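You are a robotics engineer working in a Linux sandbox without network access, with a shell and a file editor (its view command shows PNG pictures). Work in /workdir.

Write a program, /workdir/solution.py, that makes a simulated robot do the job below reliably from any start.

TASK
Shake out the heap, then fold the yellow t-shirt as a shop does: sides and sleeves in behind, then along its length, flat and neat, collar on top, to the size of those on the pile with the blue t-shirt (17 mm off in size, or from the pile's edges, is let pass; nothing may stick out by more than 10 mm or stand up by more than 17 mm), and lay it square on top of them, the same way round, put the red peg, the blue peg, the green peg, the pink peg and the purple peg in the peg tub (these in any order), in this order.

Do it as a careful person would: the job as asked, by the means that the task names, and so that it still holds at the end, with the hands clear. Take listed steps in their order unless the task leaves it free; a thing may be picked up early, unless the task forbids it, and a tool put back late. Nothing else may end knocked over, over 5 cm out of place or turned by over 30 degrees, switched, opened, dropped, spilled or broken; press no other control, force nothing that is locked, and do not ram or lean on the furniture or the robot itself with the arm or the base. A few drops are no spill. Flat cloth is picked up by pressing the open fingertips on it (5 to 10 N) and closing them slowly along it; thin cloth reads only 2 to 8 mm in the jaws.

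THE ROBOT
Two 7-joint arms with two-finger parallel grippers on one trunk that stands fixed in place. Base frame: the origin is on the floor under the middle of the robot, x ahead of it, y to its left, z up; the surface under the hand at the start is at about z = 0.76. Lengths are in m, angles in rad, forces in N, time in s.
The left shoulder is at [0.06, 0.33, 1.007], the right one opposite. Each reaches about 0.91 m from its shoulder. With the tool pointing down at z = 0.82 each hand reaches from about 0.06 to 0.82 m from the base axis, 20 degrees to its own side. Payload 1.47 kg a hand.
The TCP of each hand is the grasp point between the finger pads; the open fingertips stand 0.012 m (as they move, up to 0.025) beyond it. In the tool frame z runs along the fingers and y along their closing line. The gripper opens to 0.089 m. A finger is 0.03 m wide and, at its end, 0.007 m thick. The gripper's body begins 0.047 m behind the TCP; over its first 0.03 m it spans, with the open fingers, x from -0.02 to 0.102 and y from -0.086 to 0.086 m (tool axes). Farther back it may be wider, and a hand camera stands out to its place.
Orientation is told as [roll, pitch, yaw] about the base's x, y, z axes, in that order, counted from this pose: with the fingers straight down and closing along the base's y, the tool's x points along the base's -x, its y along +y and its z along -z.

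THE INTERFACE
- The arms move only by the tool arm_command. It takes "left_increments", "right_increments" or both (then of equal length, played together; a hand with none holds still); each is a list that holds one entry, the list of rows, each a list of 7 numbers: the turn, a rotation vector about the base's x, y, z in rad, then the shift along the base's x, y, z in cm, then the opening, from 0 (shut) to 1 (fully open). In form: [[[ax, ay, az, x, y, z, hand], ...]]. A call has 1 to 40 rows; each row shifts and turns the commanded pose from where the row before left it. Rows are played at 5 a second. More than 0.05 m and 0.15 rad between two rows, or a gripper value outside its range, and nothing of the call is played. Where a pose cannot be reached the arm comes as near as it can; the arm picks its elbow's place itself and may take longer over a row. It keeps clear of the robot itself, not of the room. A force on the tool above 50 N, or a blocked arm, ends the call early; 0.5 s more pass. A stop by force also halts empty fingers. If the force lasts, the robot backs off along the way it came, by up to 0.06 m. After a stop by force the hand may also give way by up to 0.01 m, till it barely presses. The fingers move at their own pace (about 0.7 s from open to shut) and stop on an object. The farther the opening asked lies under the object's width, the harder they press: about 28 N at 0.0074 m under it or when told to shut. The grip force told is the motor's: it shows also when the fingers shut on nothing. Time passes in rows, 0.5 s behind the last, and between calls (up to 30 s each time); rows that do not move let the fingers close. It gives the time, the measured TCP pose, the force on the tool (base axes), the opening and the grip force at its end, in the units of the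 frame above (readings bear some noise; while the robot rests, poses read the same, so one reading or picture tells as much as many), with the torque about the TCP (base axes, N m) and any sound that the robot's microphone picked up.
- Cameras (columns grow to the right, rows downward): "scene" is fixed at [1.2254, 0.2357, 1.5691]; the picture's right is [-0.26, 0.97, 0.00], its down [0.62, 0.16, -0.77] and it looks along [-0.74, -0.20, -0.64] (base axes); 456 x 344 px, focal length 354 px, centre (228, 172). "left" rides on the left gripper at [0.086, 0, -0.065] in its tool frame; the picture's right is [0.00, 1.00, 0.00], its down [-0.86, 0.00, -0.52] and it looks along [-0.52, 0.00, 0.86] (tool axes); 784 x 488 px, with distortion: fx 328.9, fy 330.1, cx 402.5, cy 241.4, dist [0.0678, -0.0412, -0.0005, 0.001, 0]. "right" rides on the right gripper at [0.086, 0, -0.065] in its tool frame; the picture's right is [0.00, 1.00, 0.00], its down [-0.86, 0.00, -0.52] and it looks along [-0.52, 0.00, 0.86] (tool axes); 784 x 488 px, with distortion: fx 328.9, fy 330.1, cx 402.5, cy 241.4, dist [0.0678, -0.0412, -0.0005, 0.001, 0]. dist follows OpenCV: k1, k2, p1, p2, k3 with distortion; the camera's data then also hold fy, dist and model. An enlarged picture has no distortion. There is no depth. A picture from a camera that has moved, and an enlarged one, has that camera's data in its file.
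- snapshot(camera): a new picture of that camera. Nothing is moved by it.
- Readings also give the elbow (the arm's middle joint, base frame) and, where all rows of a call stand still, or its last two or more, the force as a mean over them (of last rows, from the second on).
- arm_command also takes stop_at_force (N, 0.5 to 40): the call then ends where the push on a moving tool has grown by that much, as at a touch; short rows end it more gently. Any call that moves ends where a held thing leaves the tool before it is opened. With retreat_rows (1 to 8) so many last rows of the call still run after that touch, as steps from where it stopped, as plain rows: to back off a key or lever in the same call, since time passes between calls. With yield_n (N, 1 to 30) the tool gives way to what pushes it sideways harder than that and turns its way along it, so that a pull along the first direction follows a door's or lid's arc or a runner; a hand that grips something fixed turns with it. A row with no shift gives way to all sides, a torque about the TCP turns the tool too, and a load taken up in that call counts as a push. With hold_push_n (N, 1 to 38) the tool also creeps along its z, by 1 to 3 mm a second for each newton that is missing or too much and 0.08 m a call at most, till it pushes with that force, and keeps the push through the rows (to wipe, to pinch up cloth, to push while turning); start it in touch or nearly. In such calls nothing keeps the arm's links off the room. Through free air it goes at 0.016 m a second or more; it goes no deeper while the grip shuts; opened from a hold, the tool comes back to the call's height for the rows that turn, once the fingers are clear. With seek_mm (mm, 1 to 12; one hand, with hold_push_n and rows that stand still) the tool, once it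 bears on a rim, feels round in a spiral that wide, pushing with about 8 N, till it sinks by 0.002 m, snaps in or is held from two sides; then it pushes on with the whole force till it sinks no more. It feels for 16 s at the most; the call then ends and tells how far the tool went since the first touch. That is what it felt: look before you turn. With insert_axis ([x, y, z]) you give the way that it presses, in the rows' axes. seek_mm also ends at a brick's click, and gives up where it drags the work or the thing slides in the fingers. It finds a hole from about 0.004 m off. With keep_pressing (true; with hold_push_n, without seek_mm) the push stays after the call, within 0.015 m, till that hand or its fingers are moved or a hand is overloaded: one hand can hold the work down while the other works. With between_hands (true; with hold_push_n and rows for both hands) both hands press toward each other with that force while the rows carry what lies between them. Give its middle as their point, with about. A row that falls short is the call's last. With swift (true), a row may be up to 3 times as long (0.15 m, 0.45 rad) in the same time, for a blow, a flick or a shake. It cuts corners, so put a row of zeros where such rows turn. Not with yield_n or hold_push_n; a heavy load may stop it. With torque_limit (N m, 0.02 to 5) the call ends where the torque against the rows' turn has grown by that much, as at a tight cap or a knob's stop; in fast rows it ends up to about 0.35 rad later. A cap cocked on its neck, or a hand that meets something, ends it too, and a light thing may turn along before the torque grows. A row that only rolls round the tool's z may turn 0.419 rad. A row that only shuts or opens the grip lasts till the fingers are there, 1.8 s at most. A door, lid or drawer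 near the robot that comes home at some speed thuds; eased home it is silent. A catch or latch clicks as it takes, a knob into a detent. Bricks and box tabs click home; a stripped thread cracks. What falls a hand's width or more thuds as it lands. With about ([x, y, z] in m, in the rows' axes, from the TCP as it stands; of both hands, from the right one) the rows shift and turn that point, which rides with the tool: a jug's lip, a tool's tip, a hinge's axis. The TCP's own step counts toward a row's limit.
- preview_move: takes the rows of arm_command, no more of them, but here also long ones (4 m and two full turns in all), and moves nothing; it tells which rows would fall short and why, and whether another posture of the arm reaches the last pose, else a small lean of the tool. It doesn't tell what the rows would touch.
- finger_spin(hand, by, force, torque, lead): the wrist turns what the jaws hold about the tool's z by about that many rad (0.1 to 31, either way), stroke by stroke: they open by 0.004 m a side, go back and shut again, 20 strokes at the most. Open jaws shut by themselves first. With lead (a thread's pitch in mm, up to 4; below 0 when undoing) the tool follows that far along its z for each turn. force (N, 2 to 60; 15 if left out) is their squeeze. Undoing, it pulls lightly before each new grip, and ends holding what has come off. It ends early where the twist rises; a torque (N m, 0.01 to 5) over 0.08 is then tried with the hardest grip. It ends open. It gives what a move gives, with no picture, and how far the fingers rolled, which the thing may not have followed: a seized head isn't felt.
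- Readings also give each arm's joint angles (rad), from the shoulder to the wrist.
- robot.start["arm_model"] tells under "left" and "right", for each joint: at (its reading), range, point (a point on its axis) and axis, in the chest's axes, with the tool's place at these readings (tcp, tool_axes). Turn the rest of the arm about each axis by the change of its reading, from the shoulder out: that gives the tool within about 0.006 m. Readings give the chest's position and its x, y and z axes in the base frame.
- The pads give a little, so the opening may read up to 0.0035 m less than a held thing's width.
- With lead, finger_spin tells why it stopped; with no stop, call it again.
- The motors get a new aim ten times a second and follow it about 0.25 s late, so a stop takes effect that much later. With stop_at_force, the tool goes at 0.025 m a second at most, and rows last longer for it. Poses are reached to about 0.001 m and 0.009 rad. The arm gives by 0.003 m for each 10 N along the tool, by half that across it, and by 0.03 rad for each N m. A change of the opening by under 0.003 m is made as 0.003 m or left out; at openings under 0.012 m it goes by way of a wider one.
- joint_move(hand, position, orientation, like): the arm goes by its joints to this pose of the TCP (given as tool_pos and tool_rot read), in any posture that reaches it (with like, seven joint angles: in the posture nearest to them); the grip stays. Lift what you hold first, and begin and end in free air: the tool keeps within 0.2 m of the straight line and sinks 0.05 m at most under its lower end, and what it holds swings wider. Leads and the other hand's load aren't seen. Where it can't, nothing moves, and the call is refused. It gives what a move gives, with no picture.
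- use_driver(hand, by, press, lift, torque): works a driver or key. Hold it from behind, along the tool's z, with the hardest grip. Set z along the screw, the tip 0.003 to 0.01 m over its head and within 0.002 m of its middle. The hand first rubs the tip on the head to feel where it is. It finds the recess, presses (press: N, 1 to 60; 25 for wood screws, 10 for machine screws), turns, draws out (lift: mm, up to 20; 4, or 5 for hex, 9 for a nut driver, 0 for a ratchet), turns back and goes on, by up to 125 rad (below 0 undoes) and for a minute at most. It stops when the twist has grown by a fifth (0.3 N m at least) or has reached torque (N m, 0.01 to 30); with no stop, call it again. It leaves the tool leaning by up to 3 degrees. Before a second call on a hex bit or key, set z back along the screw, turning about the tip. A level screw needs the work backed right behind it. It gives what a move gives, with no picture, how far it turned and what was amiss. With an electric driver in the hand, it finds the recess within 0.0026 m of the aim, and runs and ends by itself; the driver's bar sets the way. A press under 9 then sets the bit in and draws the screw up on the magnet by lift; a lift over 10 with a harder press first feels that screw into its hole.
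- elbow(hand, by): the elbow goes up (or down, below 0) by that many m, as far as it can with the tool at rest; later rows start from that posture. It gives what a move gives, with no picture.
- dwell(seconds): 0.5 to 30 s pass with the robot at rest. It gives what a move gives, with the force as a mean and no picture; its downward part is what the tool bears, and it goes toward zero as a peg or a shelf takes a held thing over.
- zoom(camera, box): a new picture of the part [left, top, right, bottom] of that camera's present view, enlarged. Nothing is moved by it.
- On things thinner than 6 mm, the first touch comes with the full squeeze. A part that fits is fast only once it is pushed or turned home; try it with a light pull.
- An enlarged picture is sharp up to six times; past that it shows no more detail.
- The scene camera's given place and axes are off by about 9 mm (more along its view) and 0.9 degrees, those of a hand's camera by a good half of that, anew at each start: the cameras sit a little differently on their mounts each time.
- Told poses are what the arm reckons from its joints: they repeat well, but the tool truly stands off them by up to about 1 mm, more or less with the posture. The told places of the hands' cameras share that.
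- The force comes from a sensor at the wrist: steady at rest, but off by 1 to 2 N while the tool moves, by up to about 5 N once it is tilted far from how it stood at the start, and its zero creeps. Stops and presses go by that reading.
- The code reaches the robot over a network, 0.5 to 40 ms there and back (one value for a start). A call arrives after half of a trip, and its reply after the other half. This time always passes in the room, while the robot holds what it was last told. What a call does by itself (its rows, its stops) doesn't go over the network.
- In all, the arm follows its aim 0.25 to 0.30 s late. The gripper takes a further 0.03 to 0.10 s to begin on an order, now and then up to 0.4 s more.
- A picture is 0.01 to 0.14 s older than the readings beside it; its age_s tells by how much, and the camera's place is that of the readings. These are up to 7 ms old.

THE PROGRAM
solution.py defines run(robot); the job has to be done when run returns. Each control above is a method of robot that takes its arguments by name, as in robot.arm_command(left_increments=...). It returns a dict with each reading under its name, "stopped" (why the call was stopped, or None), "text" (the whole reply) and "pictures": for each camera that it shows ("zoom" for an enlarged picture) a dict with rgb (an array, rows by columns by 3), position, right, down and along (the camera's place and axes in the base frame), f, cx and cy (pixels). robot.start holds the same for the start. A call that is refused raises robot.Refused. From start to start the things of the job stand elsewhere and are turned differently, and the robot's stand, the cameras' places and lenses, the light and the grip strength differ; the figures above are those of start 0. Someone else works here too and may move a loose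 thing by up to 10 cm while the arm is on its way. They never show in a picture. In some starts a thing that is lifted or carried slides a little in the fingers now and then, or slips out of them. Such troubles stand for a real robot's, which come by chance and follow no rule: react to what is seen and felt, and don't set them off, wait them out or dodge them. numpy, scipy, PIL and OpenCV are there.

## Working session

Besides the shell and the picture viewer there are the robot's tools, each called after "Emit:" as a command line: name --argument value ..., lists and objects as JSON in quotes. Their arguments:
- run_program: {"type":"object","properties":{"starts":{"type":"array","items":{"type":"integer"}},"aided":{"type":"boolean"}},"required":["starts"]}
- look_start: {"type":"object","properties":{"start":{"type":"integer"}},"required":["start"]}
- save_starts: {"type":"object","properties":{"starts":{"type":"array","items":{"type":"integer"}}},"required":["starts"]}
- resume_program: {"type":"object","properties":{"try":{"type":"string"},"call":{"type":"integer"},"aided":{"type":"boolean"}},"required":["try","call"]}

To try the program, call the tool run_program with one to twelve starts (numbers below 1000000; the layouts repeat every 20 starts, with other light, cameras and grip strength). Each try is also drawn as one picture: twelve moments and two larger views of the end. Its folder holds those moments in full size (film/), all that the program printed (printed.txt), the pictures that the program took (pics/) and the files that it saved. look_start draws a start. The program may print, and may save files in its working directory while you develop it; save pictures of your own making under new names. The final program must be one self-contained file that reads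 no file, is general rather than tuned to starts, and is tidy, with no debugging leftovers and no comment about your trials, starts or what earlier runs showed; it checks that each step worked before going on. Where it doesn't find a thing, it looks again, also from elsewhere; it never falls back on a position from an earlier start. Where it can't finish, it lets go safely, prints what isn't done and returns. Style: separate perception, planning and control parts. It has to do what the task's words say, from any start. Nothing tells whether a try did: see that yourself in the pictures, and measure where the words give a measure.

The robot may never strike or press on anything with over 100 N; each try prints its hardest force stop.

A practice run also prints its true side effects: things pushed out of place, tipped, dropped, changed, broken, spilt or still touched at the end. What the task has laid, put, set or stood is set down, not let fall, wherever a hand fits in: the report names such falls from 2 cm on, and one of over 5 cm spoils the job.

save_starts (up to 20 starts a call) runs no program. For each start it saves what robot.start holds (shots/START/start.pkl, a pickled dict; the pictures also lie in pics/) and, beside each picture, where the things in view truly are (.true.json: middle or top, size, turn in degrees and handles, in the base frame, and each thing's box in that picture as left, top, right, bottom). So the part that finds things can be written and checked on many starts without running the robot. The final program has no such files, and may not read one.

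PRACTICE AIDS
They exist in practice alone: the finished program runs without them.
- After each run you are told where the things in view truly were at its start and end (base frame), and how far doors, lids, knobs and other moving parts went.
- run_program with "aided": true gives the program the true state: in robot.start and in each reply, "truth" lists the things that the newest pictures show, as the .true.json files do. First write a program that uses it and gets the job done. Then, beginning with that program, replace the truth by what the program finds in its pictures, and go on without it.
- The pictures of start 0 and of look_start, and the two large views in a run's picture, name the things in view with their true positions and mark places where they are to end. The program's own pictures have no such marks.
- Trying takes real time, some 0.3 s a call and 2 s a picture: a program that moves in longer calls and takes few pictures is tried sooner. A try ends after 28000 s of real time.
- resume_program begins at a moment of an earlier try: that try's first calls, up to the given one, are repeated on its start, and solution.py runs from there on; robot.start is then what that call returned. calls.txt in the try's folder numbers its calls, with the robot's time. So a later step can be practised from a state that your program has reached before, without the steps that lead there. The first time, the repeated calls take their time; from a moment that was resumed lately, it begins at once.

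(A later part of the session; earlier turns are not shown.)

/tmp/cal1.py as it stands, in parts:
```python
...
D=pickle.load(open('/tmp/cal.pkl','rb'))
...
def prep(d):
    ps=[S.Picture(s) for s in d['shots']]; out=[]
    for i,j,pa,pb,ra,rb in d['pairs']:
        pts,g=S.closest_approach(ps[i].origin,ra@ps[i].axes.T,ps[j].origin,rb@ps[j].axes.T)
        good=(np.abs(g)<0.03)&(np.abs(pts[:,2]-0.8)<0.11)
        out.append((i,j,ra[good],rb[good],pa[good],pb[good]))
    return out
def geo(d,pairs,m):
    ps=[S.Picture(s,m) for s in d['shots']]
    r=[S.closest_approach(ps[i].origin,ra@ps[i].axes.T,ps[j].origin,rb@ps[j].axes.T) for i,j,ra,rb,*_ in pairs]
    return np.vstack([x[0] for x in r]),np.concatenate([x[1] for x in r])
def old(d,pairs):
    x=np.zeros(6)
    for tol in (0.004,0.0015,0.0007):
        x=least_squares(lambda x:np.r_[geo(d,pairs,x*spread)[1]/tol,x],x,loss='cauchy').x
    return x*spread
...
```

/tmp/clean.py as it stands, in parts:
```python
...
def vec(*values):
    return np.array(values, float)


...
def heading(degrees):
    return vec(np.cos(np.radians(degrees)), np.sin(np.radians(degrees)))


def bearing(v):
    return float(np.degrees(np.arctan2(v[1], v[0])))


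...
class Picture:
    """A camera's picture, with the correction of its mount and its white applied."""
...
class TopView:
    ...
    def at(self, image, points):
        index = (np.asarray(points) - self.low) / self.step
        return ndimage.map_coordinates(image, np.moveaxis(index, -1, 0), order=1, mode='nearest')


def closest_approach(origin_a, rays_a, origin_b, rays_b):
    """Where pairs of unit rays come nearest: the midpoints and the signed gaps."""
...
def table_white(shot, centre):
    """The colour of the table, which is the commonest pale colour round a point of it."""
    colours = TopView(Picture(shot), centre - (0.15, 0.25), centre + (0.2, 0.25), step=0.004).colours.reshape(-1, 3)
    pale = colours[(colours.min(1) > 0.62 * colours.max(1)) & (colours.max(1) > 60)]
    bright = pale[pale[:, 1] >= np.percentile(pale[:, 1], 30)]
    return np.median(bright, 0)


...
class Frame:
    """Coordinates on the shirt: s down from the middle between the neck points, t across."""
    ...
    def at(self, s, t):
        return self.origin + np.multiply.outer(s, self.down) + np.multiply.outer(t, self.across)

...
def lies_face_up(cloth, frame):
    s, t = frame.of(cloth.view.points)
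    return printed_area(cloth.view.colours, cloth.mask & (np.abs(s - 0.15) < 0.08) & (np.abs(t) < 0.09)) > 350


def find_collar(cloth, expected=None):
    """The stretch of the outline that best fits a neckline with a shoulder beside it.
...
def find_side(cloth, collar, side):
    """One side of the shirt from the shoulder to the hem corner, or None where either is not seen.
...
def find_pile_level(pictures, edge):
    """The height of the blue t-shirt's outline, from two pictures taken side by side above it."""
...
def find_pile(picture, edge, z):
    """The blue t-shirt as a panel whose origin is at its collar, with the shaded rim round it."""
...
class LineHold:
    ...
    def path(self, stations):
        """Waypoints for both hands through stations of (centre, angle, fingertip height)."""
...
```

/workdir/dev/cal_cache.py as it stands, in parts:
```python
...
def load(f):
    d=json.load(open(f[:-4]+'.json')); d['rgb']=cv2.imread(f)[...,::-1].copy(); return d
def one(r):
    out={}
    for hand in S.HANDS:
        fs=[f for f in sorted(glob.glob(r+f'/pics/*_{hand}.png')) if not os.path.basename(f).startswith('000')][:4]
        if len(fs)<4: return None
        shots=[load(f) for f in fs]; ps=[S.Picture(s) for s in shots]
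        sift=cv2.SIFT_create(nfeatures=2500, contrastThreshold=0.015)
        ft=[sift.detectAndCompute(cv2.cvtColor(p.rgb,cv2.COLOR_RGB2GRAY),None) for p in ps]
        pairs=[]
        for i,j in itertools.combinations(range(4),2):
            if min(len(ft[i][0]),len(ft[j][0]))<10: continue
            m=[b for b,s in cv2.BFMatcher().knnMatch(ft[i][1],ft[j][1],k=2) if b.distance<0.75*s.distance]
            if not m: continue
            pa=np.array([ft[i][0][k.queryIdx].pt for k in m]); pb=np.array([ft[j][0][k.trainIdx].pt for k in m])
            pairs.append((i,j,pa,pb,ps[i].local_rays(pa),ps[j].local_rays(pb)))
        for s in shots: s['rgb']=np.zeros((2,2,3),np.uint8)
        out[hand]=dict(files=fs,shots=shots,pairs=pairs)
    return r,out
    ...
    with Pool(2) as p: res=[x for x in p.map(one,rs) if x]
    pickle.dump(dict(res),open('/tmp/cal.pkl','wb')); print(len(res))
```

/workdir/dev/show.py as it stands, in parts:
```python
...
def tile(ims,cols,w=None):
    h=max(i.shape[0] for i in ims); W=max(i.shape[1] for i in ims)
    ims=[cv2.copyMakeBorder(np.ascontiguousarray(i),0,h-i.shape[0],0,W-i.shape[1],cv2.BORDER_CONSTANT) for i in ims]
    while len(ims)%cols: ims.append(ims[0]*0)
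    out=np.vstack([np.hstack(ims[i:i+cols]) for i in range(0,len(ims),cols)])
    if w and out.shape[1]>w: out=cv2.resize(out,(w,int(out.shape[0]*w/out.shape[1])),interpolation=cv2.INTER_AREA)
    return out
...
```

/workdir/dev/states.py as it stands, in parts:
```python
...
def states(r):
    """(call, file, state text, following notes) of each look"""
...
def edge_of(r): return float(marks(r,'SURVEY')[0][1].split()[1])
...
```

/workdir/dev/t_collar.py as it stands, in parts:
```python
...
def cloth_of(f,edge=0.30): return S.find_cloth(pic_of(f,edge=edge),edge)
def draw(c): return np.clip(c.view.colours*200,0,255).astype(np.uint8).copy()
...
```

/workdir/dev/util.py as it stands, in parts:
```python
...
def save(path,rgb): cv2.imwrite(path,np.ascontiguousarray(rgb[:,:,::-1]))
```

```bash
cd /workdir && cat > /tmp/cal2.py <<'P'
import sys; sys.path.insert(0,'/tmp')
from cal1 import *
import cv2
r,h='runs/024_start215','right'
d=D[r][h]; p=prep(d); m=old(d,p)
ims=[cv2.imread(f) for f in d['files']]
ps=[S.Picture(s,m) for s in d['shots']]
for i,j,ra,rb,pa,pb in p:
    pts,g=S.closest_approach(ps[i].origin,ra@ps[i].axes.T,ps[j].origin,rb@ps[j].axes.T)
    print(i,j,len(g),(np.abs(g)<0.001).sum(),np.round(np.percentile(pts[:,2],[10,50,90])*1000))
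    for a,b,gg in zip(pa,pb,g):
        c=(0,160,0) if abs(gg)<0.001 else (0,0,255)
        cv2.circle(ims[i],tuple(map(int,a)),3,c,1); cv2.circle(ims[j],tuple(map(int,b)),3,c,1)
cv2.imwrite('/tmp/a.png',np.vstack([np.hstack(ims[:2]),np.hstack(ims[2:])]))
for s in d['shots']: print(s['position'],s['age_s'])
P
rm -f /tmp/a.png; python3 /tmp/cal2.py
```

```text
0 1 40 18 [757. 762. 794.]
0 2 11 3 [713. 762. 777.]
0 3 26 12 [762. 767. 789.]
1 2 38 14 [753. 762. 784.]
1 3 57 39 [745. 765. 788.]
2 3 37 17 [748. 758. 773.]
[0.3297, -0.2036, 1.1318] 0.082
[0.4515, -0.2801, 1.2314] 0.102
[0.5998, -0.1685, 1.1204] 0.094
[0.4517, -0.1996, 1.2606] 0.083
```

View /tmp/a.png

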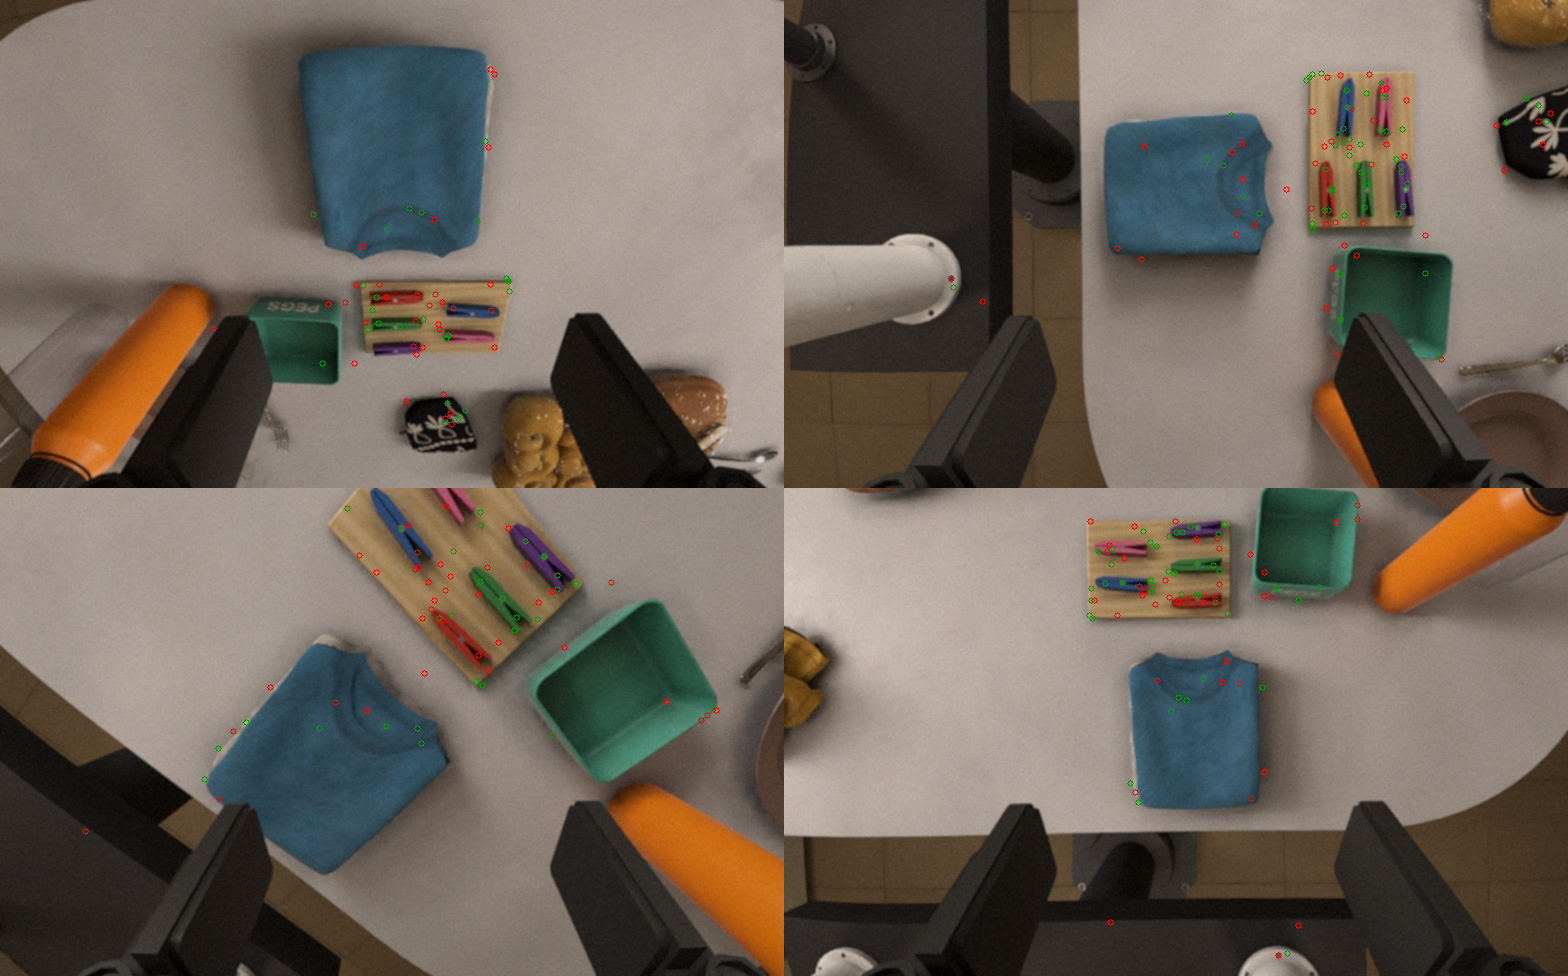

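```bash
cd /workdir && cat > /tmp/cal3.py <<'P'
import sys; sys.path.insert(0,'/tmp')
from cal1 import *
def fit(d,pairs,spread=S.vec(.0035,.0035,.006,.006,.006,.006),tols=(0.004,0.002,0.001)):
    x=np.zeros(6)
    def res(x,tol):
        g=geo(d,pairs,x*spread)[1]/tol
        return np.r_[np.sign(g)*np.sqrt(np.log1p(g*g)),x]
    for tol in tols: x=least_squares(res,x,args=(tol,)).x
    return x*spread
if __name__=='__main__':
  for r,h in (('runs/024_start215','right'),('runs/023_start159','right'),('runs/021_start157','left'),('runs/023_start163','left')):
    d=D[r][h]; p=prep(d); print(r,h)
    for name,m in [('zero',np.zeros(6)),('old',old(d,p)),('gauss',fit(d,p))]+[(f'no {k}',fit(d,[q for q in p if k not in q[:2]])) for k in range(4)]:
        print(' ',name,m*1000,[ '%d%d:%.1f/%.1f'%(q[0],q[1],np.median(geo(d,[q],m)[1])*1000,np.median(np.abs(geo(d,[q],m)[1]))*1000) for q in p])
P
python3 /tmp/cal3.py; head -3 runs/024_start215/notes.txt; grep -n "def shot" -A22 src/f_move.py
```

```text
runs/024_start215 right
  zero [0. 0. 0. 0. 0. 0.] ['01:3.2/3.5', '02:-1.7/3.3', '03:-2.0/2.4', '12:-1.5/1.7', '13:3.6/3.6', '23:-0.3/2.1']
  old [-3.1  0.7 35.4 10.2  0.4 46.4] ['01:-0.1/1.3', '02:0.2/4.2', '03:-0.3/1.1', '12:-0.1/1.3', '13:0.1/0.6', '23:0.2/1.3']
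  gauss [-2.4 -0.6 29.   5.3  0.3 30.3] ['01:0.8/1.2', '02:0.3/3.8', '03:0.3/1.2', '12:-0.8/1.6', '13:0.6/0.8', '23:-0.4/1.0']
  no 0 [-5.8  3.6  5.7  9.5  4.2  4.6] ['01:6.5/6.6', '02:5.0/5.0', '03:5.2/5.7', '12:-0.1/1.2', '13:0.0/0.5', '23:0.0/1.5']
  no 1 [-1.8  1.1 11.9  6.9  2.1 -0.6] ['01:5.4/5.5', '02:-0.3/2.6', '03:0.2/1.2', '12:-2.6/2.8', '13:0.5/0.7', '23:-0.2/1.2']
  no 2 [ 1.3 -3.  29.3 -1.2 -5.   7.6] ['01:0.6/1.2', '02:-2.1/4.4', '03:0.0/1.3', '12:-3.6/3.7', '13:0.3/0.8', '23:-2.5/2.6']
  no 3 [-1.1  2.1  4.6 -0.7 -0.7  0.4] ['01:0.1/1.0', '02:-0.7/2.7', '03:1.2/1.6', '12:0.3/1.2', '13:5.0/5.0', '23:-2.9/3.3']
runs/023_start159 right
  zero [0. 0. 0. 0. 0. 0.] ['01:9.1/9.1', '02:11.4/11.4', '03:4.4/4.4', '12:2.7/2.7', '13:-4.2/4.2', '23:4.0/4.1']
  old [ -4.2   0.3 -25.8  -0.9   2.7  12.7] ['01:0.7/0.7', '02:0.9/1.4', '03:0.0/1.2', '12:0.1/0.9', '13:-0.0/0.5', '23:-0.5/1.0']
  gauss [ -4.6   0.3 -17.1  -1.6   1.9  -3.6] ['01:0.8/0.8', '02:1.2/1.4', '03:0.0/1.1', '12:0.2/1.0', '13:-0.0/0.6', '23:-0.2/1.1']
  no 0 [ -3.    0.8 -16.9  -0.9  -0.5  -1.9] ['01:2.0/2.0', '02:2.6/2.6', '03:0.9/1.5', '12:0.3/1.2', '13:-0.1/0.6', '23:-0.1/1.3']
  no 1 [ -4.   -0.8 -11.1   0.2   1.4  -3.5] ['01:1.2/1.2', '02:2.2/2.2', '03:-0.9/1.1', '12:1.5/1.5', '13:-2.2/2.3', '23:0.1/1.0']
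  no 2 [ -4.6  -0.5 -14.7  -1.9   0.7  -5.6] ['01:0.7/0.7', '02:1.5/1.5', '03:0.2/1.2', '12:0.8/1.2', '13:-0.0/0.6', '23:-0.6/1.0']
  no 3 [-2.3 -3.7 -5.8  1.6  5.7  0.4] ['01:0.4/0.5', '02:-1.1/1.4', '03:-7.4/7.4', '12:0.1/1.1', '13:-9.1/9.1', '23:0.8/1.9']
runs/021_start157 left
  zero [0. 0. 0. 0. 0. 0.] ['01:-6.1/6.1', '02:9.3/9.3', '03:7.3/7.5', '12:12.3/12.3', '13:4.0/4.0', '23:-2.5/2.6']
  old [  7.7   0.2  -4.2  -9.    2.6 -27.7] ['01:-0.7/1.0', '02:1.1/1.4', '03:-0.1/1.1', '12:5.2/5.2', '13:0.1/0.4', '23:0.4/0.6']
  gauss [  7.5   1.2  -7.9  -8.9   0.8 -12.8] ['01:-1.1/1.3', '02:1.2/1.3', '03:-0.1/1.0', '12:5.9/5.9', '13:0.3/0.5', '23:0.8/1.0']
  no 0 [  6.4   2.5 -11.1  -5.9  -0.3  -9.6] ['01:-3.0/3.0', '02:2.5/2.5', '03:1.4/2.1', '12:6.9/6.9', '13:-0.0/0.4', '23:0.1/0.4']
  no 1 [ 6.4  0.2 -4.8 -7.1  0.7 -2.6] ['01:-2.3/2.3', '02:1.7/1.7', '03:-0.2/0.6', '12:8.5/8.5', '13:3.0/3.0', '23:0.1/0.5']
  no 2 [ 6.   1.1 -7.6 -9.8  2.7 -6.5] ['01:-0.6/0.9', '02:1.9/1.9', '03:0.1/0.8', '12:6.4/6.4', '13:0.1/0.4', '23:1.5/1.6']
  no 3 [ 6.   2.3 -9.  -8.6  5.8 -4.5] ['01:-0.1/1.1', '02:0.1/0.3', '03:-2.6/3.5', '12:5.6/5.6', '13:0.1/0.6', '23:2.5/2.5']
runs/023_start163 left
  zero [0. 0. 0. 0. 0. 0.] ['01:-6.6/6.7', '02:-14.4/14.4', '03:-15.8/15.8', '12:-0.2/0.9', '13:5.7/5.7', '23:-1.4/1.4']
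  old [ -3.2   4.5  17.8   7.8  -4.6 -20. ] ['01:0.0/0.3', '02:-0.1/0.3', '03:0.0/0.3', '12:0.2/0.3', '13:-0.0/0.2', '23:-0.1/0.3']
  gauss [-2.3  5.  12.1  6.9 -7.7 -7.6] ['01:0.1/0.3', '02:-0.4/0.6', '03:0.0/0.3', '12:0.3/0.4', '13:-0.1/0.3', '23:-0.1/0.2']
  no 0 [-2.8  5.   5.   5.8 -5.  -3.3] ['01:-2.1/2.2', '02:-3.4/3.6', '03:-3.2/3.3', '12:0.0/0.4', '13:0.0/0.2', '23:-0.0/0.3']
  no 1 [-2.9  4.1 10.6  4.9 -7.9 -0.5] ['01:-0.2/0.4', '02:-0.3/0.5', '03:0.1/0.4', '12:1.0/1.2', '13:0.2/0.4', '23:-0.1/0.2']
  no 2 [-3.   4.7 11.   6.  -7.2 -2.1] ['01:-0.0/0.2', '02:-0.3/0.5', '03:0.1/0.3', '12:0.9/1.0', '13:0.0/0.3', '23:0.1/0.2']
  no 3 [-2.4  4.7  7.5  3.3 -9.1 -1.2] ['01:-0.0/0.2', '02:-0.1/0.3', '03:0.9/0.9', '12:0.0/0.5', '13:-1.4/1.4', '23:0.3/0.4']
#2 [0s r0]    . arm l [ 430  171 1150] g89.0 F[0.0, 0.0, 0.0] q[0 0 0 0 0 0 0] r [ 430 -171 1150] g89.0 F[0.0, 0.0, 0.0] q[0 0 0 0 0 0 0]
#2 [0s r0]    . arm l [ 420  340 1130] g89.0 F[0.0, 0.0, 0.0] q[0 0 0 0 0 0 0] r [ 450 -320 1130] g89.0 F[0.0, 0.0, 0.0] q[0 0 0 0 0 0 0]
#7 [6s r0]    . arm l [ 553  267 1035] g89.0 F[0.0, 0.0, 0.0] q[0 0 0 0 0 0 0] r [ 553 -217 1035] g89.0 F[0.0, 0.0, 0.0] q[0 0 0 0 0 0 0]
116:    def shot(self, camera):
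117-        return self.robot.snapshot(camera=camera)['pictures'][camera]
118-
119-    def picture(self, camera):
120-        return Picture(self.shot(camera), self.mount[camera], self.white[camera])
121-
122-    def touch_down(self, hand, depth):
123-        """Lowers a hand gently until it meets something; tells whether it did."""
124-        rows = interpolate(self.pose, {hand: [altered(self.pose[hand], (0, 0, -depth))]}, 0.004, 0.1)
125-        return bool(self.play(rows, stop_at_force=4))
126-
127-    def dab(self, hand, spot, yaw, z):
128-        """Touches a surface that is about at a height and lifts off again; returns the height felt, if any."""
129-        above = make_pose(vec(*spot, z + 0.055), yaw, 0.05)
130-        self.move(**{hand: [altered(above, (0, 0, 0.03)), above]})
131-        felt = self.fingertips(hand)[2] if self.touch_down(hand, 0.06) else None
132-        self.move(**{hand: above})
133-        return felt
134-
135-    def pinch(self, pinches, clearance=0.06):
136-        """Presses the fingertips on the cloth and draws them together along it."""
137-        descents = {hand: [hover(hand, p.pose, clearance), altered(p.pose, (0, 0, 0.008))]
138-                    for hand, p in pinches.items()}
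```

```bash
cd /workdir && ls runs/024_start215 shots/15 shots/15/pics; python3 - <<'P'
import json,glob
for n in (15,3,19):
    f=glob.glob(f'shots/{n}/pics/*right*.true.json')+glob.glob(f'shots/{n}/pics/*scene*.true.json')
    t=json.load(open(f[-1]))
    t=t if isinstance(t,list) else t.get('things',t)
    for x in t:
        if 'blue t' in x['name'] or 'pile' in x['name']: print(n,x)
P
grep -h SURVEY runs/024_*/notes.txt | cut -c1-220; grep -h "PILE" runs/024_start215/notes.txt runs/024_start219/notes.txt runs/021_start155/notes.txt | cut -c1-120
```

```text
runs/024_start215:
calls.txt
film
film.png
notes.txt
pics
printed.txt
solution.py

shots/15:
pics
start.pkl

shots/15/pics:
000_left.json
000_left.png
000_left.true.json
000_right.json
000_right.png
000_right.true.json
000_scene.json
000_scene.png
000_scene.true.json
15 {'name': 'folded blue t-shirt', 'centre': [0.452, -0.21, 0.791], 'size': [0.189, 0.229, 0.021], 'yaw': -89.0, 'tilt': 0, 'foot_top_z': [0.781, 0.802], 'box': [118, 169, 185, 216]}
3 {'name': 'folded blue t-shirt', 'centre': [0.455, -0.226, 0.791], 'size': [0.189, 0.229, 0.021], 'yaw': -89.0, 'tilt': 0, 'foot_top_z': [0.781, 0.802], 'box': [126, 113, 194, 165]}
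19 {'name': 'folded blue t-shirt', 'centre': [0.445, -0.228, 0.791], 'size': [0.189, 0.229, 0.021], 'yaw': -90.0, 'tilt': 0, 'foot_top_z': [0.781, 0.802], 'box': [119, 150, 190, 194]}
#22 [21s r0] SURVEY 0.3 -0.035 0.793 [ 0.0001 -0.0033 -0.0037  0.0023  0.0006 -0.0014] [-0.0035 -0.0048  0.001   0.0045  0.0096 -0.0005] 0.8
#21 [21s r0] SURVEY 0.3 -0.029 0.7968 [ 0.003  -0.0002  0.0054  0.0075 -0.0017  0.0011] [ 0.0044 -0.0003  0.0066  0.0034 -0.0011 -0.0049] 0.8038
#23 [22s r0] SURVEY 0.3 -0.035 0.7929 [-0.0013  0.0003 -0.0136 -0.0012 -0.0111 -0.0065] [-0.0025 -0.0025 -0.0038  0.0054  0.     -0.0093] 0.7999
#22 [20s r0] SURVEY 0.302 -0.037 0.7958 [-0.0069 -0.0027  0.0031 -0.0097  0.0046  0.0005] [ 0.0005  0.     -0.0059  0.0083  0.0015  0.002 ] 0.8028
#21 [21s r0] SURVEY 0.2 -0.037 0.7963 [ 0.0056  0.      0.0019  0.0071  0.0041 -0.0013] [-0.0027  0.0018  0.0091  0.0051 -0.0089 -0.0061] 0.8033
#21 [20s r0] SURVEY 0.304 -0.045 0.7674 [ 0.0057  0.0019 -0.0028 -0.0037  0.0023 -0.0074] [-0.0031  0.0007  0.0354  0.0102  0.0004  0.0464] 0.7744
#23 [22s r0] SURVEY 0.302 -0.039 0.7966 [ 0.0011 -0.0023  0.0066  0.0032  0.0028 -0.0043] [-0.0021 -0.0042 -0.001  -0.002  -0.0038 -0.0029] 0.8036
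#21 [21s r0] SURVEY 0.298 -0.041 0.793 [ 0.0009  0.0022 -0.0056  0.0015 -0.0052 -0.0063] [ 0.0028 -0.0041  0.0002 -0.0037 -0.0084  0.0176] 0.8
#21 [20s r0] SURVEY 0.3 -0.023 0.7906 [ 0.006  -0.0029  0.0035 -0.0014  0.0043 -0.0147] [-0.0026  0.0008 -0.0025 -0.002   0.0063 -0.012 ] 0.7976
#21 [21s r0] SURVEY 0.302 -0.037 0.7976 [ 0.0033  0.0057 -0.0032 -0.002   0.0041  0.0047] [ 0.0034 -0.0025  0.014   0.0001 -0.0076 -0.0088] 0.8046
#22 [22s r0] SURVEY 0.302 -0.037 0.7937 [ 0.0007  0.0052 -0.0057 -0.0029 -0.0025 -0.0131] [ 0.0018  0.003  -0.0054  0.0093  0.0034 -0.0063] 0.8007
#21 [21s r0] SURVEY 0.298 -0.039 0.7908 [-0.0008  0.0062 -0.011  -0.0069  0.0018  0.0028] [-0.0019 -0.0044  0.0117  0.0061 -0.0052  0.0114] 0.7978
#80 [158s r0] PILE [ 0.4513 -0.2105] -0.3765 0.2258 0.1874 0.7744
#180 [410s r0] PILE [ 0.4513 -0.2099] -0.4607 0.2256 0.1884 0.7744
#138 [328s r0] PILE [ 0.4421 -0.226 ] 1.4905 0.2273 0.1883 0.8046
#116 [280s r2507] PILE [ 0.4485 -0.2093] 2.227 0.2271 0.1879 0.8047 {'inset': 0.027, 'pitch': 25, 'time': 560, 'again': 
#188 [448s r3860] PILE [ 0.4483 -0.2094] 2.1383 0.2271 0.1886 0.8047 {'inset': 0.027, 'pitch': 25, 'time': 560, 'again':
```

```bash
cd /workdir && sed -e 's/\[:4\]/[:(7 if hand=="right" else 5)]/; s/range(4),2/range(len(fs)),2/; s#/tmp/cal.pkl#/tmp/cal7.pkl#' dev/cal_cache.py > dev/cal_cache7.py && time python3 dev/cal_cache7.py
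cat > /tmp/cal4.py <<'P'
import sys; sys.path.insert(0,'/tmp')
from cal1 import *
import glob,json,os,cv2,time
cv2.setNumThreads(1)
from dev.cal_cache import load
D=pickle.load(open('/tmp/cal7.pkl','rb'))
SP=S.vec(.0035,.0035,.006,.006,.006,.006)
def fit(d,pairs,n,nu=S.vec(.0005,.0005,.0005,.0015,.0015,.0015),tols=(0.004,0.002,0.001),sp=SP):
    pairs=[q for q in pairs if q[1]<n]
    def res(x,tol):
        ps=[S.Picture(s,x[:6]*sp+(x[6+6*k:12+6*k]*nu if len(x)>6 else 0)) for k,s in enumerate(d['shots'][:n])]
        g=np.concatenate([S.closest_approach(ps[i].origin,ra@ps[i].axes.T,ps[j].origin,rb@ps[j].axes.T)[1] for i,j,ra,rb,*_ in pairs])/tol
        return np.r_[np.sign(g)*np.sqrt(np.log1p(g*g)),x]
    x=np.zeros(6+(6*n if nu is not None else 0))
    for tol in tols: x=least_squares(res,x,args=(tol,),max_nfev=20).x
    return x[:6]*sp
def truth(r):
    n=int(r.split('start')[1])%20
    t=json.load(open(f'shots/{n}/pics/000_scene.true.json')); t=t if isinstance(t,list) else t['things']
    return [x for x in t if x['name']=='folded blue t-shirt'][0]
def evaluate(r):
    d=D[r]['right']; p=prep(d)
    fs=[f for f in sorted(glob.glob(r+'/pics/*_right.png')) if not os.path.basename(f).startswith('000')][:9]
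    shots=[load(f) for f in fs]; t=truth(r); edge=0.2 if int(r.split('start')[1])%20==14 else 0.3
    white=S.table_white(shots[3],S.vec(0.45,-0.2)); out={}
    big=S.vec(.001,.001,.001,.003,.003,.003)
    for name,m in [('old',old(d,[q for q in p if q[1]<4])),('g4',fit(d,p,4,None)),('n4',fit(d,p,4)),('N4',fit(d,p,4,big)),('g7',fit(d,p,7,None)),('n7',fit(d,p,7))]:
        try:
            lv=S.find_pile_level([S.Picture(s,m,white) for s in shots[5:7]],edge)
            pl=S.find_pile(S.Picture(shots[8],m,white),edge,lv)
            c=pl.frame.at(pl.length/2,0)
            out[name]=np.r_[(lv-0.795)*1000,(c-t['centre'][:2])*1000,S.bearing(-pl.frame.down)-t['yaw']-90,pl.length*1000,pl.width*1000,m*1000]
        except Exception as e: print(r,e); return None
    return r,out
if __name__=='__main__':
    from multiprocessing import Pool
    with Pool(2) as P: R=dict(x for x in P.map(evaluate,[r for r in D if r[5:8] in('018','021','023','024')]) if x)
    pickle.dump(R,open('/tmp/calR.pkl','wb'))
    np.set_printoptions(precision=2)
    for name in R['runs/024_start215']:
        A=np.array([v[name] for v in R.values()]); B=A[:,:6]
        print(name,'med',np.median(B,0),'sd',B.std(0),'mad',1.48*np.median(np.abs(B-np.median(B,0)),0),'max',np.abs(B-np.median(B,0)).max(0)); print('     215',R['runs/024_start215'][name])
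P
time OMP_NUM_THREADS=1 python3 /tmp/cal4.py
```

```text
60
runs/018_start141 the blue t-shirt is not in view
runs/018_start142 the blue t-shirt is not in view
runs/018_start143 the blue t-shirt is not in view
runs/018_start144 the blue t-shirt is not in view
runs/018_start145 the blue t-shirt is not in view
runs/018_start146 the blue t-shirt is not in view
runs/021_start153 the blue t-shirt is not in view
runs/021_start154 the blue t-shirt is not in view
runs/021_start155 the blue t-shirt is not in view
runs/021_start156 the blue t-shirt is not in view
runs/021_start157 the blue t-shirt is not in view
runs/021_start158 the blue t-shirt is not in view
runs/023_start165 the blue t-shirt is not in view
runs/023_start166 the blue t-shirt is not in view
runs/023_start167 the blue t-shirt is not in view
runs/018_start135 the blue t-shirt is not in view
runs/018_start136 the blue t-shirt is not in view
runs/018_start137 the blue t-shirt is not in view
runs/018_start138 the blue t-shirt is not in view
runs/018_start139 the blue t-shirt is not in view
runs/018_start140 the blue t-shirt is not in view
runs/021_start147 the blue t-shirt is not in view
runs/023_start159 the blue t-shirt is not in view
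runs/023_start160 the blue t-shirt is not in view
runs/023_start161 the blue t-shirt is not in view
runs/023_start162 the blue t-shirt is not in view
runs/023_start163 the blue t-shirt is not in view
runs/023_start164 the blue t-shirt is not in view
real	1m24.254s
user	2m34.867s
sys	0m0.840s
multiprocessing.pool.RemoteTraceback: 
"""
Traceback (most recent call last):
  File "/tmp/cal4.py", line 24, in evaluate
    shots=[load(f) for f in fs]; t=truth(r); edge=0.2 if int(r.split('start')[1])%20==14 else 0.3
                                   ~~~~~^^^
  File "/tmp/cal4.py", line 20, in truth
    return [x for x in t if x['name']=='folded blue t-shirt'][0]
           ~~~~~~~~~~~~~~~~~~~~~~~~~~~~~~~~~~~~~~~~~~~~~~~~~~^^^
IndexError: list index out of range
"""

The above exception was the direct cause of the following exception:

Traceback (most recent call last):
  File "/tmp/cal4.py", line 37, in <module>
    with Pool(2) as P: R=dict(x for x in P.map(evaluate,[r for r in D if r[5:8] in('018','021','023','024')]) if x)
                                         ~~~~~^^^^^^^^^^^^^^^^^^^^^^^^^^^^^^^^^^^^^^^^^^^^^^^^^^^^^^^^^^^^^^^
IndexError: list index out of range

real	2m6.199s
user	3m31.421s
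sys	0m4.561s
```

```bash
cd /workdir && for r in 017_start127 018_start141 021_start153 023_start165 024_start215; do python3 - $r <<'P'
import sys,glob,json,os
fs=[f for f in sorted(glob.glob(f'runs/{sys.argv[1]}/pics/*_right.json')) if not os.path.basename(f).startswith('000')][3:9]
print(sys.argv[1],[[round(v,2) for v in json.load(open(f))['position']] for f in fs])
P
done
python3 - <<'P'
import re
s=open('/tmp/cal4.py').read()
s=s.replace("""    t=json.load(open(f'shots/{n}/pics/000_scene.true.json')); t=t if isinstance(t,list) else t['things']
    return [x for x in t if x['name']=='folded blue t-shirt'][0]""","""    ts=[json.load(open(f)) for f in glob.glob(f'shots/{n}/pics/*.true.json')]
    return [x for t in ts for x in (t if isinstance(t,list) else t['things']) if x['name']=='folded blue t-shirt'][0]""")
s=s.replace("S.Picture(shots[8],m,white)","S.Picture(shots[4],m,white)")
open('/tmp/cal4.py','w').write(s)
P
time OMP_NUM_THREADS=1 python3 /tmp/cal4.py 2>&1 | tail -30
```

```text
017_start127 [[0.45, -0.2, 1.26], [0.42, -0.28, 1.09], [0.42, -0.16, 1.09], [0.44, -0.22, 1.26], [0.43, -0.22, 1.12], [0.3, 0.03, 1.21]]
018_start141 [[0.45, -0.2, 1.26], [0.41, -0.28, 1.09], [0.41, -0.16, 1.09], [0.44, -0.22, 1.26], [0.42, -0.22, 1.12], [0.3, 0.03, 1.22]]
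021_start153 [[0.45, -0.2, 1.26], [0.41, -0.24, 1.09], [0.41, -0.12, 1.09], [0.44, -0.22, 1.26], [0.42, -0.18, 1.12], [0.3, 0.03, 1.22]]
023_start165 [[0.45, -0.2, 1.26], [0.41, -0.28, 1.09], [0.41, -0.16, 1.09], [0.44, -0.22, 1.26], [0.42, -0.22, 1.12], [0.3, 0.03, 1.22]]
024_start215 [[0.45, -0.2, 1.26], [0.44, -0.22, 1.26], [0.42, -0.27, 1.09], [0.42, -0.15, 1.09], [0.44, -0.22, 1.26], [0.43, -0.21, 1.12]]
multiprocessing.pool.RemoteTraceback: 
"""
Traceback (most recent call last):
  File "/tmp/cal4.py", line 24, in evaluate
    shots=[load(f) for f in fs]; t=truth(r); edge=0.2 if int(r.split('start')[1])%20==14 else 0.3
                                   ~~~~~^^^
  File "/tmp/cal4.py", line 20, in truth
    return [x for t in ts for x in (t if isinstance(t,list) else t['things']) if x['name']=='folded blue t-shirt'][0]
           ~~~~~~~~~~~~~~~~~~~~~~~~~~~~~~~~~~~~~~~~~~~~~~~~~~~~~~~~~~~~~~~~~~~~~~~~~~~~~~~~~~~~~~~~~~~~~~~~~~~~~~~^^^
IndexError: list index out of range
"""

The above exception was the direct cause of the following exception:

Traceback (most recent call last):
  File "/tmp/cal4.py", line 37, in <module>
    with Pool(2) as P: R=dict(x for x in P.map(evaluate,[r for r in D if r[5:8] in('018','021','023','024')]) if x)
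                                         ~~~~~^^^^^^^^^^^^^^^^^^^^^^^^^^^^^^^^^^^^^^^^^^^^^^^^^^^^^^^^^^^^^^^
IndexError: list index out of range
real	3m3.372s
user	5m15.348s
sys	0m12.484s
```

```bash
cd /workdir && python3 - <<'P'
import json,glob
for n in range(20):
    ts=[json.load(open(f)) for f in glob.glob(f'shots/{n}/pics/*.true.json')]
    a={(x['name'],tuple(x.get('centre',())),x.get('yaw')) for t in ts for x in (t if isinstance(t,list) else t['things']) if 'blue t' in x['name'] and 'shirt' in x['name']}
    if len(a)!=1 or list(a)[0][0]!='folded blue t-shirt': print(n,a)
s=open('/tmp/cal4.py').read()
s=s.replace("if x['name']=='folded blue t-shirt'][0]","if x['name']=='folded blue t-shirt']")
s=s.replace("t=truth(r);","t=truth(r); k=5 if '024_' in r else 4;").replace("    white=S.table","    if not t: return None\n    t=t[0]\n    white=S.table")
s=s.replace("shots[5:7]","shots[k:k+2]").replace("shots[4],m,white","shots[k+3],m,white")
s=s.replace("('n4',fit(d,p,4)),('N4',fit(d,p,4,big)),","").replace(",('n7',fit(d,p,7))","").replace("('018','021','023','024')","('021','023','024')")
open('/tmp/cal4.py','w').write(s)
P
time OMP_NUM_THREADS=1 python3 /tmp/cal4.py 2>&1 | tail -12
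```

```text
8 set()
10 set()
old med [ -1.33  -1.97   0.38   1.13 227.18 188.96] sd [6.23 1.39 1.25 0.6  1.04 0.75] mad [4.11 1.39 1.36 0.39 0.86 0.61] max [26.25  3.43  3.11  2.55  2.74  1.84]
     215 [-27.59  -0.73   0.18  -1.42 225.77 188.38  -3.08   0.69  35.41  10.25   0.43  46.37]
g4 med [  0.21  -1.98   0.37   1.13 227.41 189.  ] sd [5.15 1.39 1.21 0.45 1.09 0.69] mad [4.12 1.53 1.3  0.31 1.38 0.4 ] max [21.52  3.44  2.95  1.69  2.27  1.71]
     215 [-21.32  -0.94  -0.12  -0.56 225.65 187.89  -2.4   -0.61  28.97   5.32   0.27  30.34]
g7 med [  0.2   -1.91   0.38   1.15 227.1  189.04] sd [2.17 1.46 1.12 0.27 1.1  0.8 ] mad [2.16 1.4  1.28 0.41 1.16 0.6 ] max [7.32 4.18 3.01 0.55 2.6  1.77]
     215 [ -7.11  -2.77  -0.18   0.94 226.07 188.95  -3.56   3.26  14.79  11.92   5.31   3.29]
real	0m46.497s
user	1m20.832s
sys	0m6.186s
```

```bash
cd /workdir && python3 - <<'P'
import glob,re
for r in sorted(glob.glob('runs/02[134]_*')):
    seq=[]
    for l in open(r+'/notes.txt'):
        if ' TAKE ' in l: seq.append({'first':'1','second':'2','stack':'S','side':'s','hem':'h','corner':'c'}[l.split(' TAKE ')[1].split()[0]])
        elif ' HANG ' in l: seq.append(' '+l.split()[-1][0].upper())
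        elif 'TROUBLE' in l: seq.append('!')
    print(r[5:8],r[-3:],''.join(seq))
P
sed -n 1,50p dev/states.py
```

```text
021 147  0 0 0 0 0 0s 0 ] 0s1
021 148  0hss12S 1 0ss1sss1
021 149  0s12ss12S 1hs12S
021 150  0s12S 1 0s12s1s112S
021 151  0 0 0 0hs!! 0s 0! ]s11
021 152  0hss12ss12S
021 153  0s12S 1 0 0 ] 0hss1
021 154  0 0 0 0 0cc 0! 0 0 0h
021 155  0 0css12S!! 0s12S
021 156  0 0 0 0 0 0hss1s12S
021 157  0s12S ] 0s12sss12s1
021 158  ] 0cs112S 1hs1s112S
023 159  Tchss12S
023 160  T E T E T E Tss12S
023 161  Ts12ss12S
023 162  Thss12S Ocs12S
023 163  Ts12S
023 164  Ts12S Ocssssh12S
023 165  Thss12s12s12S O Ts12S
023 166  Ts12ss12S
023 167  Tccs112S
023 168  T Ehs112S
023 169  Tc12S
023 174  Tc Tc Tc Shss12S
024 210  Ts12ss12S
024 211  T Tcsss1s1sssshss1ss1sss1sss1ss1ss12S
024 212  Tcc Ts12S
024 213  Ts12ss12s112S
024 214  T E T T Ths12S Ocss12s112s11112S
024 215  Ts12S O Ts12S Os Sccss12ss1s12ss12s12ss1s12ss1s12ss1sssshhchh
024 216  Ts12S Osss S Ess12S
024 217  Tc1s1ss12S
024 218  Ts12S Ocs12S Oc Ehh S Ecc T Tccssss Ss12S Occ Shss12S
024 219  T E Tcss12S
024 220  Tcc Tss12S O T E Tcs12S
024 221  Ts12ss12S
import sys; sys.path.insert(0,'/workdir')
from dev.idx import *
from dev.t_collar import *
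def states(r):
    """(call, file, state text, following notes) of each look"""
    txt=[l for l in open(r+'/notes.txt') if '   . ' not in l and '   T ' not in l]
    out=[]
    for l in txt:
        m=re.match(r'#(\d+) \[[^\]]*\] +(.*)',l)
        if not m: continue
        if m.group(2).startswith('STATE'): out.append([int(m.group(1)),at(r,int(m.group(1))),m.group(2),[]])
        elif out: out[-1][3].append(m.group(2))
    return out
def edge_of(r): return float(marks(r,'SURVEY')[0][1].split()[1])
def kind(s):
    for l in s[3]:
        if l.startswith('HANG'): return 'shake'
        if l.startswith('TAKE'): return l.split()[1]
    return '-'
def nums(l): return [float(x) for x in re.findall(r'-?\d+\.\d*(?:e-?\d+)?',l)]
def thumb(r,s,k=0.42,y=(-0.12,0.56)):
    e=edge_of(r); c=cloth_of(s[1],e); im=draw(c); ex=''
    for l in s[3]:
        if l.startswith('HANG'): cv2.circle(im,px(c,nums(l)[:2]),9,(255,0,0),3)
        if l.startswith('TAKE'):
            v=nums(l); cv2.circle(im,px(c,v[:2]),9,(255,0,0),3); cv2.circle(im,px(c,v[2:4]),9,(0,0,255),3)
        if l.startswith('length'): ex=' L%d'%(nums(l)[0]*1000)
    return fin(c,im,f"{r[-3:]}#{s[0]} {kind(s)}{ex}",k,y)
if __name__=='__main__':
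    tag=sys.argv[1]; ims=[]; N=int(sys.argv[2])
    for r in runs(tag):
        if len(sys.argv)>3 and r[-3:] not in sys.argv[3:]: continue
        row=[]
        for s in states(r)[:N]:
            try: row.append(thumb(r,s,1900/N/680))
            except S.Trouble as e: print(e)
        ims+=row+[row[0]*0]*(N-len(row))
    save('/tmp/a.png',tile(ims,N,1950))
```

```bash
cd /workdir && grep -H "STATE" runs/02[134]_*/notes.txt | python3 -c "
import sys,re
for l in sys.stdin:
    m=re.search(r'start(\d+).*?#(\d+).*STATE (\d) area (\S+) neck (\S+) (\S+) up (\w+) (.*) hem (\w+) frame (\w+) exp (.*)',l)
    if m and m.group(11).strip()!='None' and float(m.group(5))>=0.0035: print(*m.group(1,2,3,4,5,6,7,8,10),m.group(11)[-22:])
"; sed -n 1,40p dev/t_collar.py | cut -c1-170
```

```text
147 159 0 0.0592 0.0037 0.0385 True [] True .408], -90, -1, 0.021)
152 124 2 0.0659 0.0035 0.042 True [] True 8], -145, None, 0.021)
162 65 0 0.1029 0.0037 0.0457 False [] True .396], -90, -1, 0.034)
164 152 0 0.1014 0.0066 0.0528 False [] False 0.399], -90, 1, 0.041)
164 165 0 0.141 0.0046 0.0488 False [] False .394], -90, -1, 0.006)
164 175 0 0.0987 0.0049 0.057 False [] False .411], -90, -1, 0.006)
164 185 0 0.139 0.0048 0.0524 False [] False .394], -90, -1, 0.012)
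211 108 0 0.1038 0.0039 0.0553 True [] True 0.404], -90, 1, 0.005)
211 148 0 0.1176 0.0037 0.0532 True [(1, True)] True 0.404], -90, 1, 0.018)
211 157 1 0.1091 0.0053 0.0483 False [] False 286], -143, -1, 0.018)
211 169 0 0.1213 0.006 0.0545 False [] False 0.409], -90, 1, 0.003)
211 180 0 0.1231 0.0052 0.0521 False [] False .409], -90, -1, 0.006)
211 192 0 0.123 0.0055 0.0556 False [] False 0.412], -90, 1, 0.005)
211 203 0 0.1241 0.0051 0.0495 False [] False .409], -90, -1, 0.011)
211 236 0 0.1105 0.0039 0.0466 True [(1, True)] True 0.404], -90, 1, 0.018)
211 245 1 0.1075 0.005 0.0529 False [] False 286], -143, -1, 0.013)
211 256 0 0.1242 0.0052 0.0508 False [] False  0.409], -90, 1, 0.01)
211 277 1 0.1072 0.005 0.0532 False [] False .347], -143, 1, 0.013)
211 287 0 0.1284 0.0041 0.0489 True [] True .409], -90, -1, 0.017)
211 297 0 0.1199 0.0052 0.0559 False [] False 0.412], -90, 1, 0.009)
211 307 0 0.1225 0.0039 0.0443 True [(-1, True)] True 0.41], -90, -1, 0.011)
211 316 1 0.1063 0.0054 0.0503 False [] False .347], -143, 1, 0.015)
211 327 0 0.1261 0.0044 0.0479 True [] True .409], -90, -1, 0.018)
211 337 0 0.1206 0.0048 0.0541 False [] False 0.412], -90, 1, 0.002)
211 355 1 0.1065 0.0053 0.0514 False [] False .346], -143, 1, 0.012)
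211 365 0 0.1267 0.0047 0.0489 False [] False .409], -90, -1, 0.018)
211 375 0 0.1183 0.005 0.0541 True [(1, True)] True 0.416], -90, 1, 0.015)
211 383 1 0.1113 0.006 0.061 False [] False .29], -143, -1, 0.016)
211 394 0 0.1257 0.0053 0.0583 False [] False 0.409], -90, 1, 0.018)
211 413 1 0.1075 0.0049 0.0475 True [(1, True)] True .347], -143, 1, 0.013)
211 420 2 0.0672 0.0041 0.0387 True [] True 6], -141, None, 0.019)
215 562 1 0.099 0.0036 0.0427 True [(1, True)] True .323], -143, 1, 0.016)
215 580 0 0.0906 0.0039 0.0387 False [(-1, True)] True .396], -90, -1, 0.047)
215 624 0 0.1082 0.0094 0.0516 False [] False .388], -90, -1, 0.069)
216 144 0 0.0928 0.0054 0.0493 False [] False  0.394], -90, 1, 0.03)
216 155 0 0.1213 0.0059 0.051 False [] False .394], -90, -1, 0.024)
216 165 0 0.0789 0.0053 0.0186 False [] False 0.394], -90, 1, 0.036)
import sys,time; sys.path.insert(0,'/workdir')
from dev.vv import *
import solution as S
def pic_of(f,mount=np.zeros(6),edge=0.3):
    p=load(f); return S.Picture(p,mount,S.table_white(p,S.vec(edge+0.2,0.2 if 'right' not in os.path.basename(f) else -0.2)))
def cloth_of(f,edge=0.30): return S.find_cloth(pic_of(f,edge=edge),edge)
def draw(c): return np.clip(c.view.colours*200,0,255).astype(np.uint8).copy()
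def px(c,p): q=(np.asarray(p)-c.view.low)/c.view.step; return (int(round(q[1])),int(round(q[0])))
def fin(c,im,txt,k=0.55,y=(-0.1,0.6)):
    a=int((y[0]-c.view.low[1])/c.view.step); b=int((y[1]-c.view.low[1])/c.view.step)
    im=cv2.resize(im[::-1,a:b][:,::-1],None,fx=k,fy=k,interpolation=cv2.INTER_AREA); im=np.ascontiguousarray(im)
    for i,t in enumerate(txt.split('\n')): cv2.putText(im,t,(3,14+14*i),0,0.42,(0,0,0),3); cv2.putText(im,t,(3,14+14*i),0,0.42,(0,255,0),1)
    return im
def annotate(f,edge=0.3,k=0.45,c=None):
    c=c or cloth_of(f,edge); im=draw(c); txt=f"{f.split('/')[-3][:3]}_{f.split('/')[-3][9:]}/{os.path.basename(f)[:3]} a{c.area*1e3:.0f}"
    h=S.find_hem(c)
    if h: cv2.line(im,px(c,h.at(0.43,0.15)),px(c,h.at(0.43,-0.15)),(0,0,255),3)
    if c.area>0.035:
        q=S.find_collar(c); txt+=f"\nn{q.neck_error*1e3:.1f} s{q.shoulder_error[1]*1e3:.1f} {q.shoulder_error[-1]*1e3:.1f} h{q.half_width*1e3:.0f}"
        if q.neck_error<0.0025:
            txt+=' UP' if S.lies_face_up(c,q.frame) else ''
            for a,b in (((0,-q.half_width),(0,q.half_width)),((0,0),(0.1,0))): cv2.line(im,px(c,q.frame.at(*a)),px(c,q.frame.at(*b)),(255,0,0),2)
            for s in (1,-1):
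                d=S.find_side(c,q,s)
                if d is not None:
                    cv2.circle(im,px(c,d.tip),6,(255,0,255),2); txt+=f"\n{s}: L{S.norm(d.tip-q.frame.at(0,s*q.half_width))*1e3:.0f} e{d.error*1e3:.1f} {'clean' if d.clean
                    if d.clean: cv2.line(im,px(c,q.frame.at(0.048,s*0.095)),px(c,d.frame.at(0.408,s*0.09)),(255,255,255),2)
    return fin(c,im,txt,k)
if __name__=='__main__':
    ims=[]
    for r in sorted(glob.glob('/workdir/runs/0[01]*'))[:24]:
        if r.split('/')[-1][:3] in ('007','010','012','013'): continue
        for f in overviews(r)[(3 if '014' in r else 0):]:
            try: ims.append(annotate(f,0.2 if '114' in r else 0.3))
            except S.Trouble as e: print(f,e)
    print(len(ims)); save('/tmp/a.png',tile(ims[-30:],6,1900))
```

```bash
cd /workdir && cat > /tmp/nk.py <<'P'
import sys; sys.path.insert(0,'/workdir')
from dev.states import *
ims=[]
for r,ns in (('023_start164',(152,165,175,185)),('024_start216',(144,155,165)),('024_start211',(169,192,245,316,365))):
    r='/workdir/runs/'+r
    for s in states(r):
        if s[0] in ns:
            c=cloth_of(s[1],edge_of(r)); im=draw(c)
            m=re.search(r'exp \(\[(\S+), (\S+)\], (\S+),',s[2]); ex=S.Frame(S.vec(float(m[1]),float(m[2])),S.heading(float(m[3])))
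            q=S.find_collar(c,ex)
            for a,b in (((0,-q.half_width),(0,q.half_width)),((0,0),(0.1,0))): cv2.line(im,px(c,q.frame.at(*a)),px(c,q.frame.at(*b)),(255,0,0),1)
            sd=[S.find_side(c,q,k) for k in (1,-1)]
            ims.append(fin(c,im,f"{r[-3:]}#{s[0]} n{q.neck_error*1e3:.1f} s{q.shoulder_error[1]*1e3:.1f} {q.shoulder_error[-1]*1e3:.1f} h{q.half_width*1e3:.0f} up{S.lies_face_up(c,q.frame)} {[(d.sign,bool(d.clean)) for d in sd if d]}",0.7,(-0.1,0.55)))
save('/tmp/a.png',tile(ims,4,1850))
P
rm -f /tmp/a.png; python3 /tmp/nk.py
```

```text
(no output)
```

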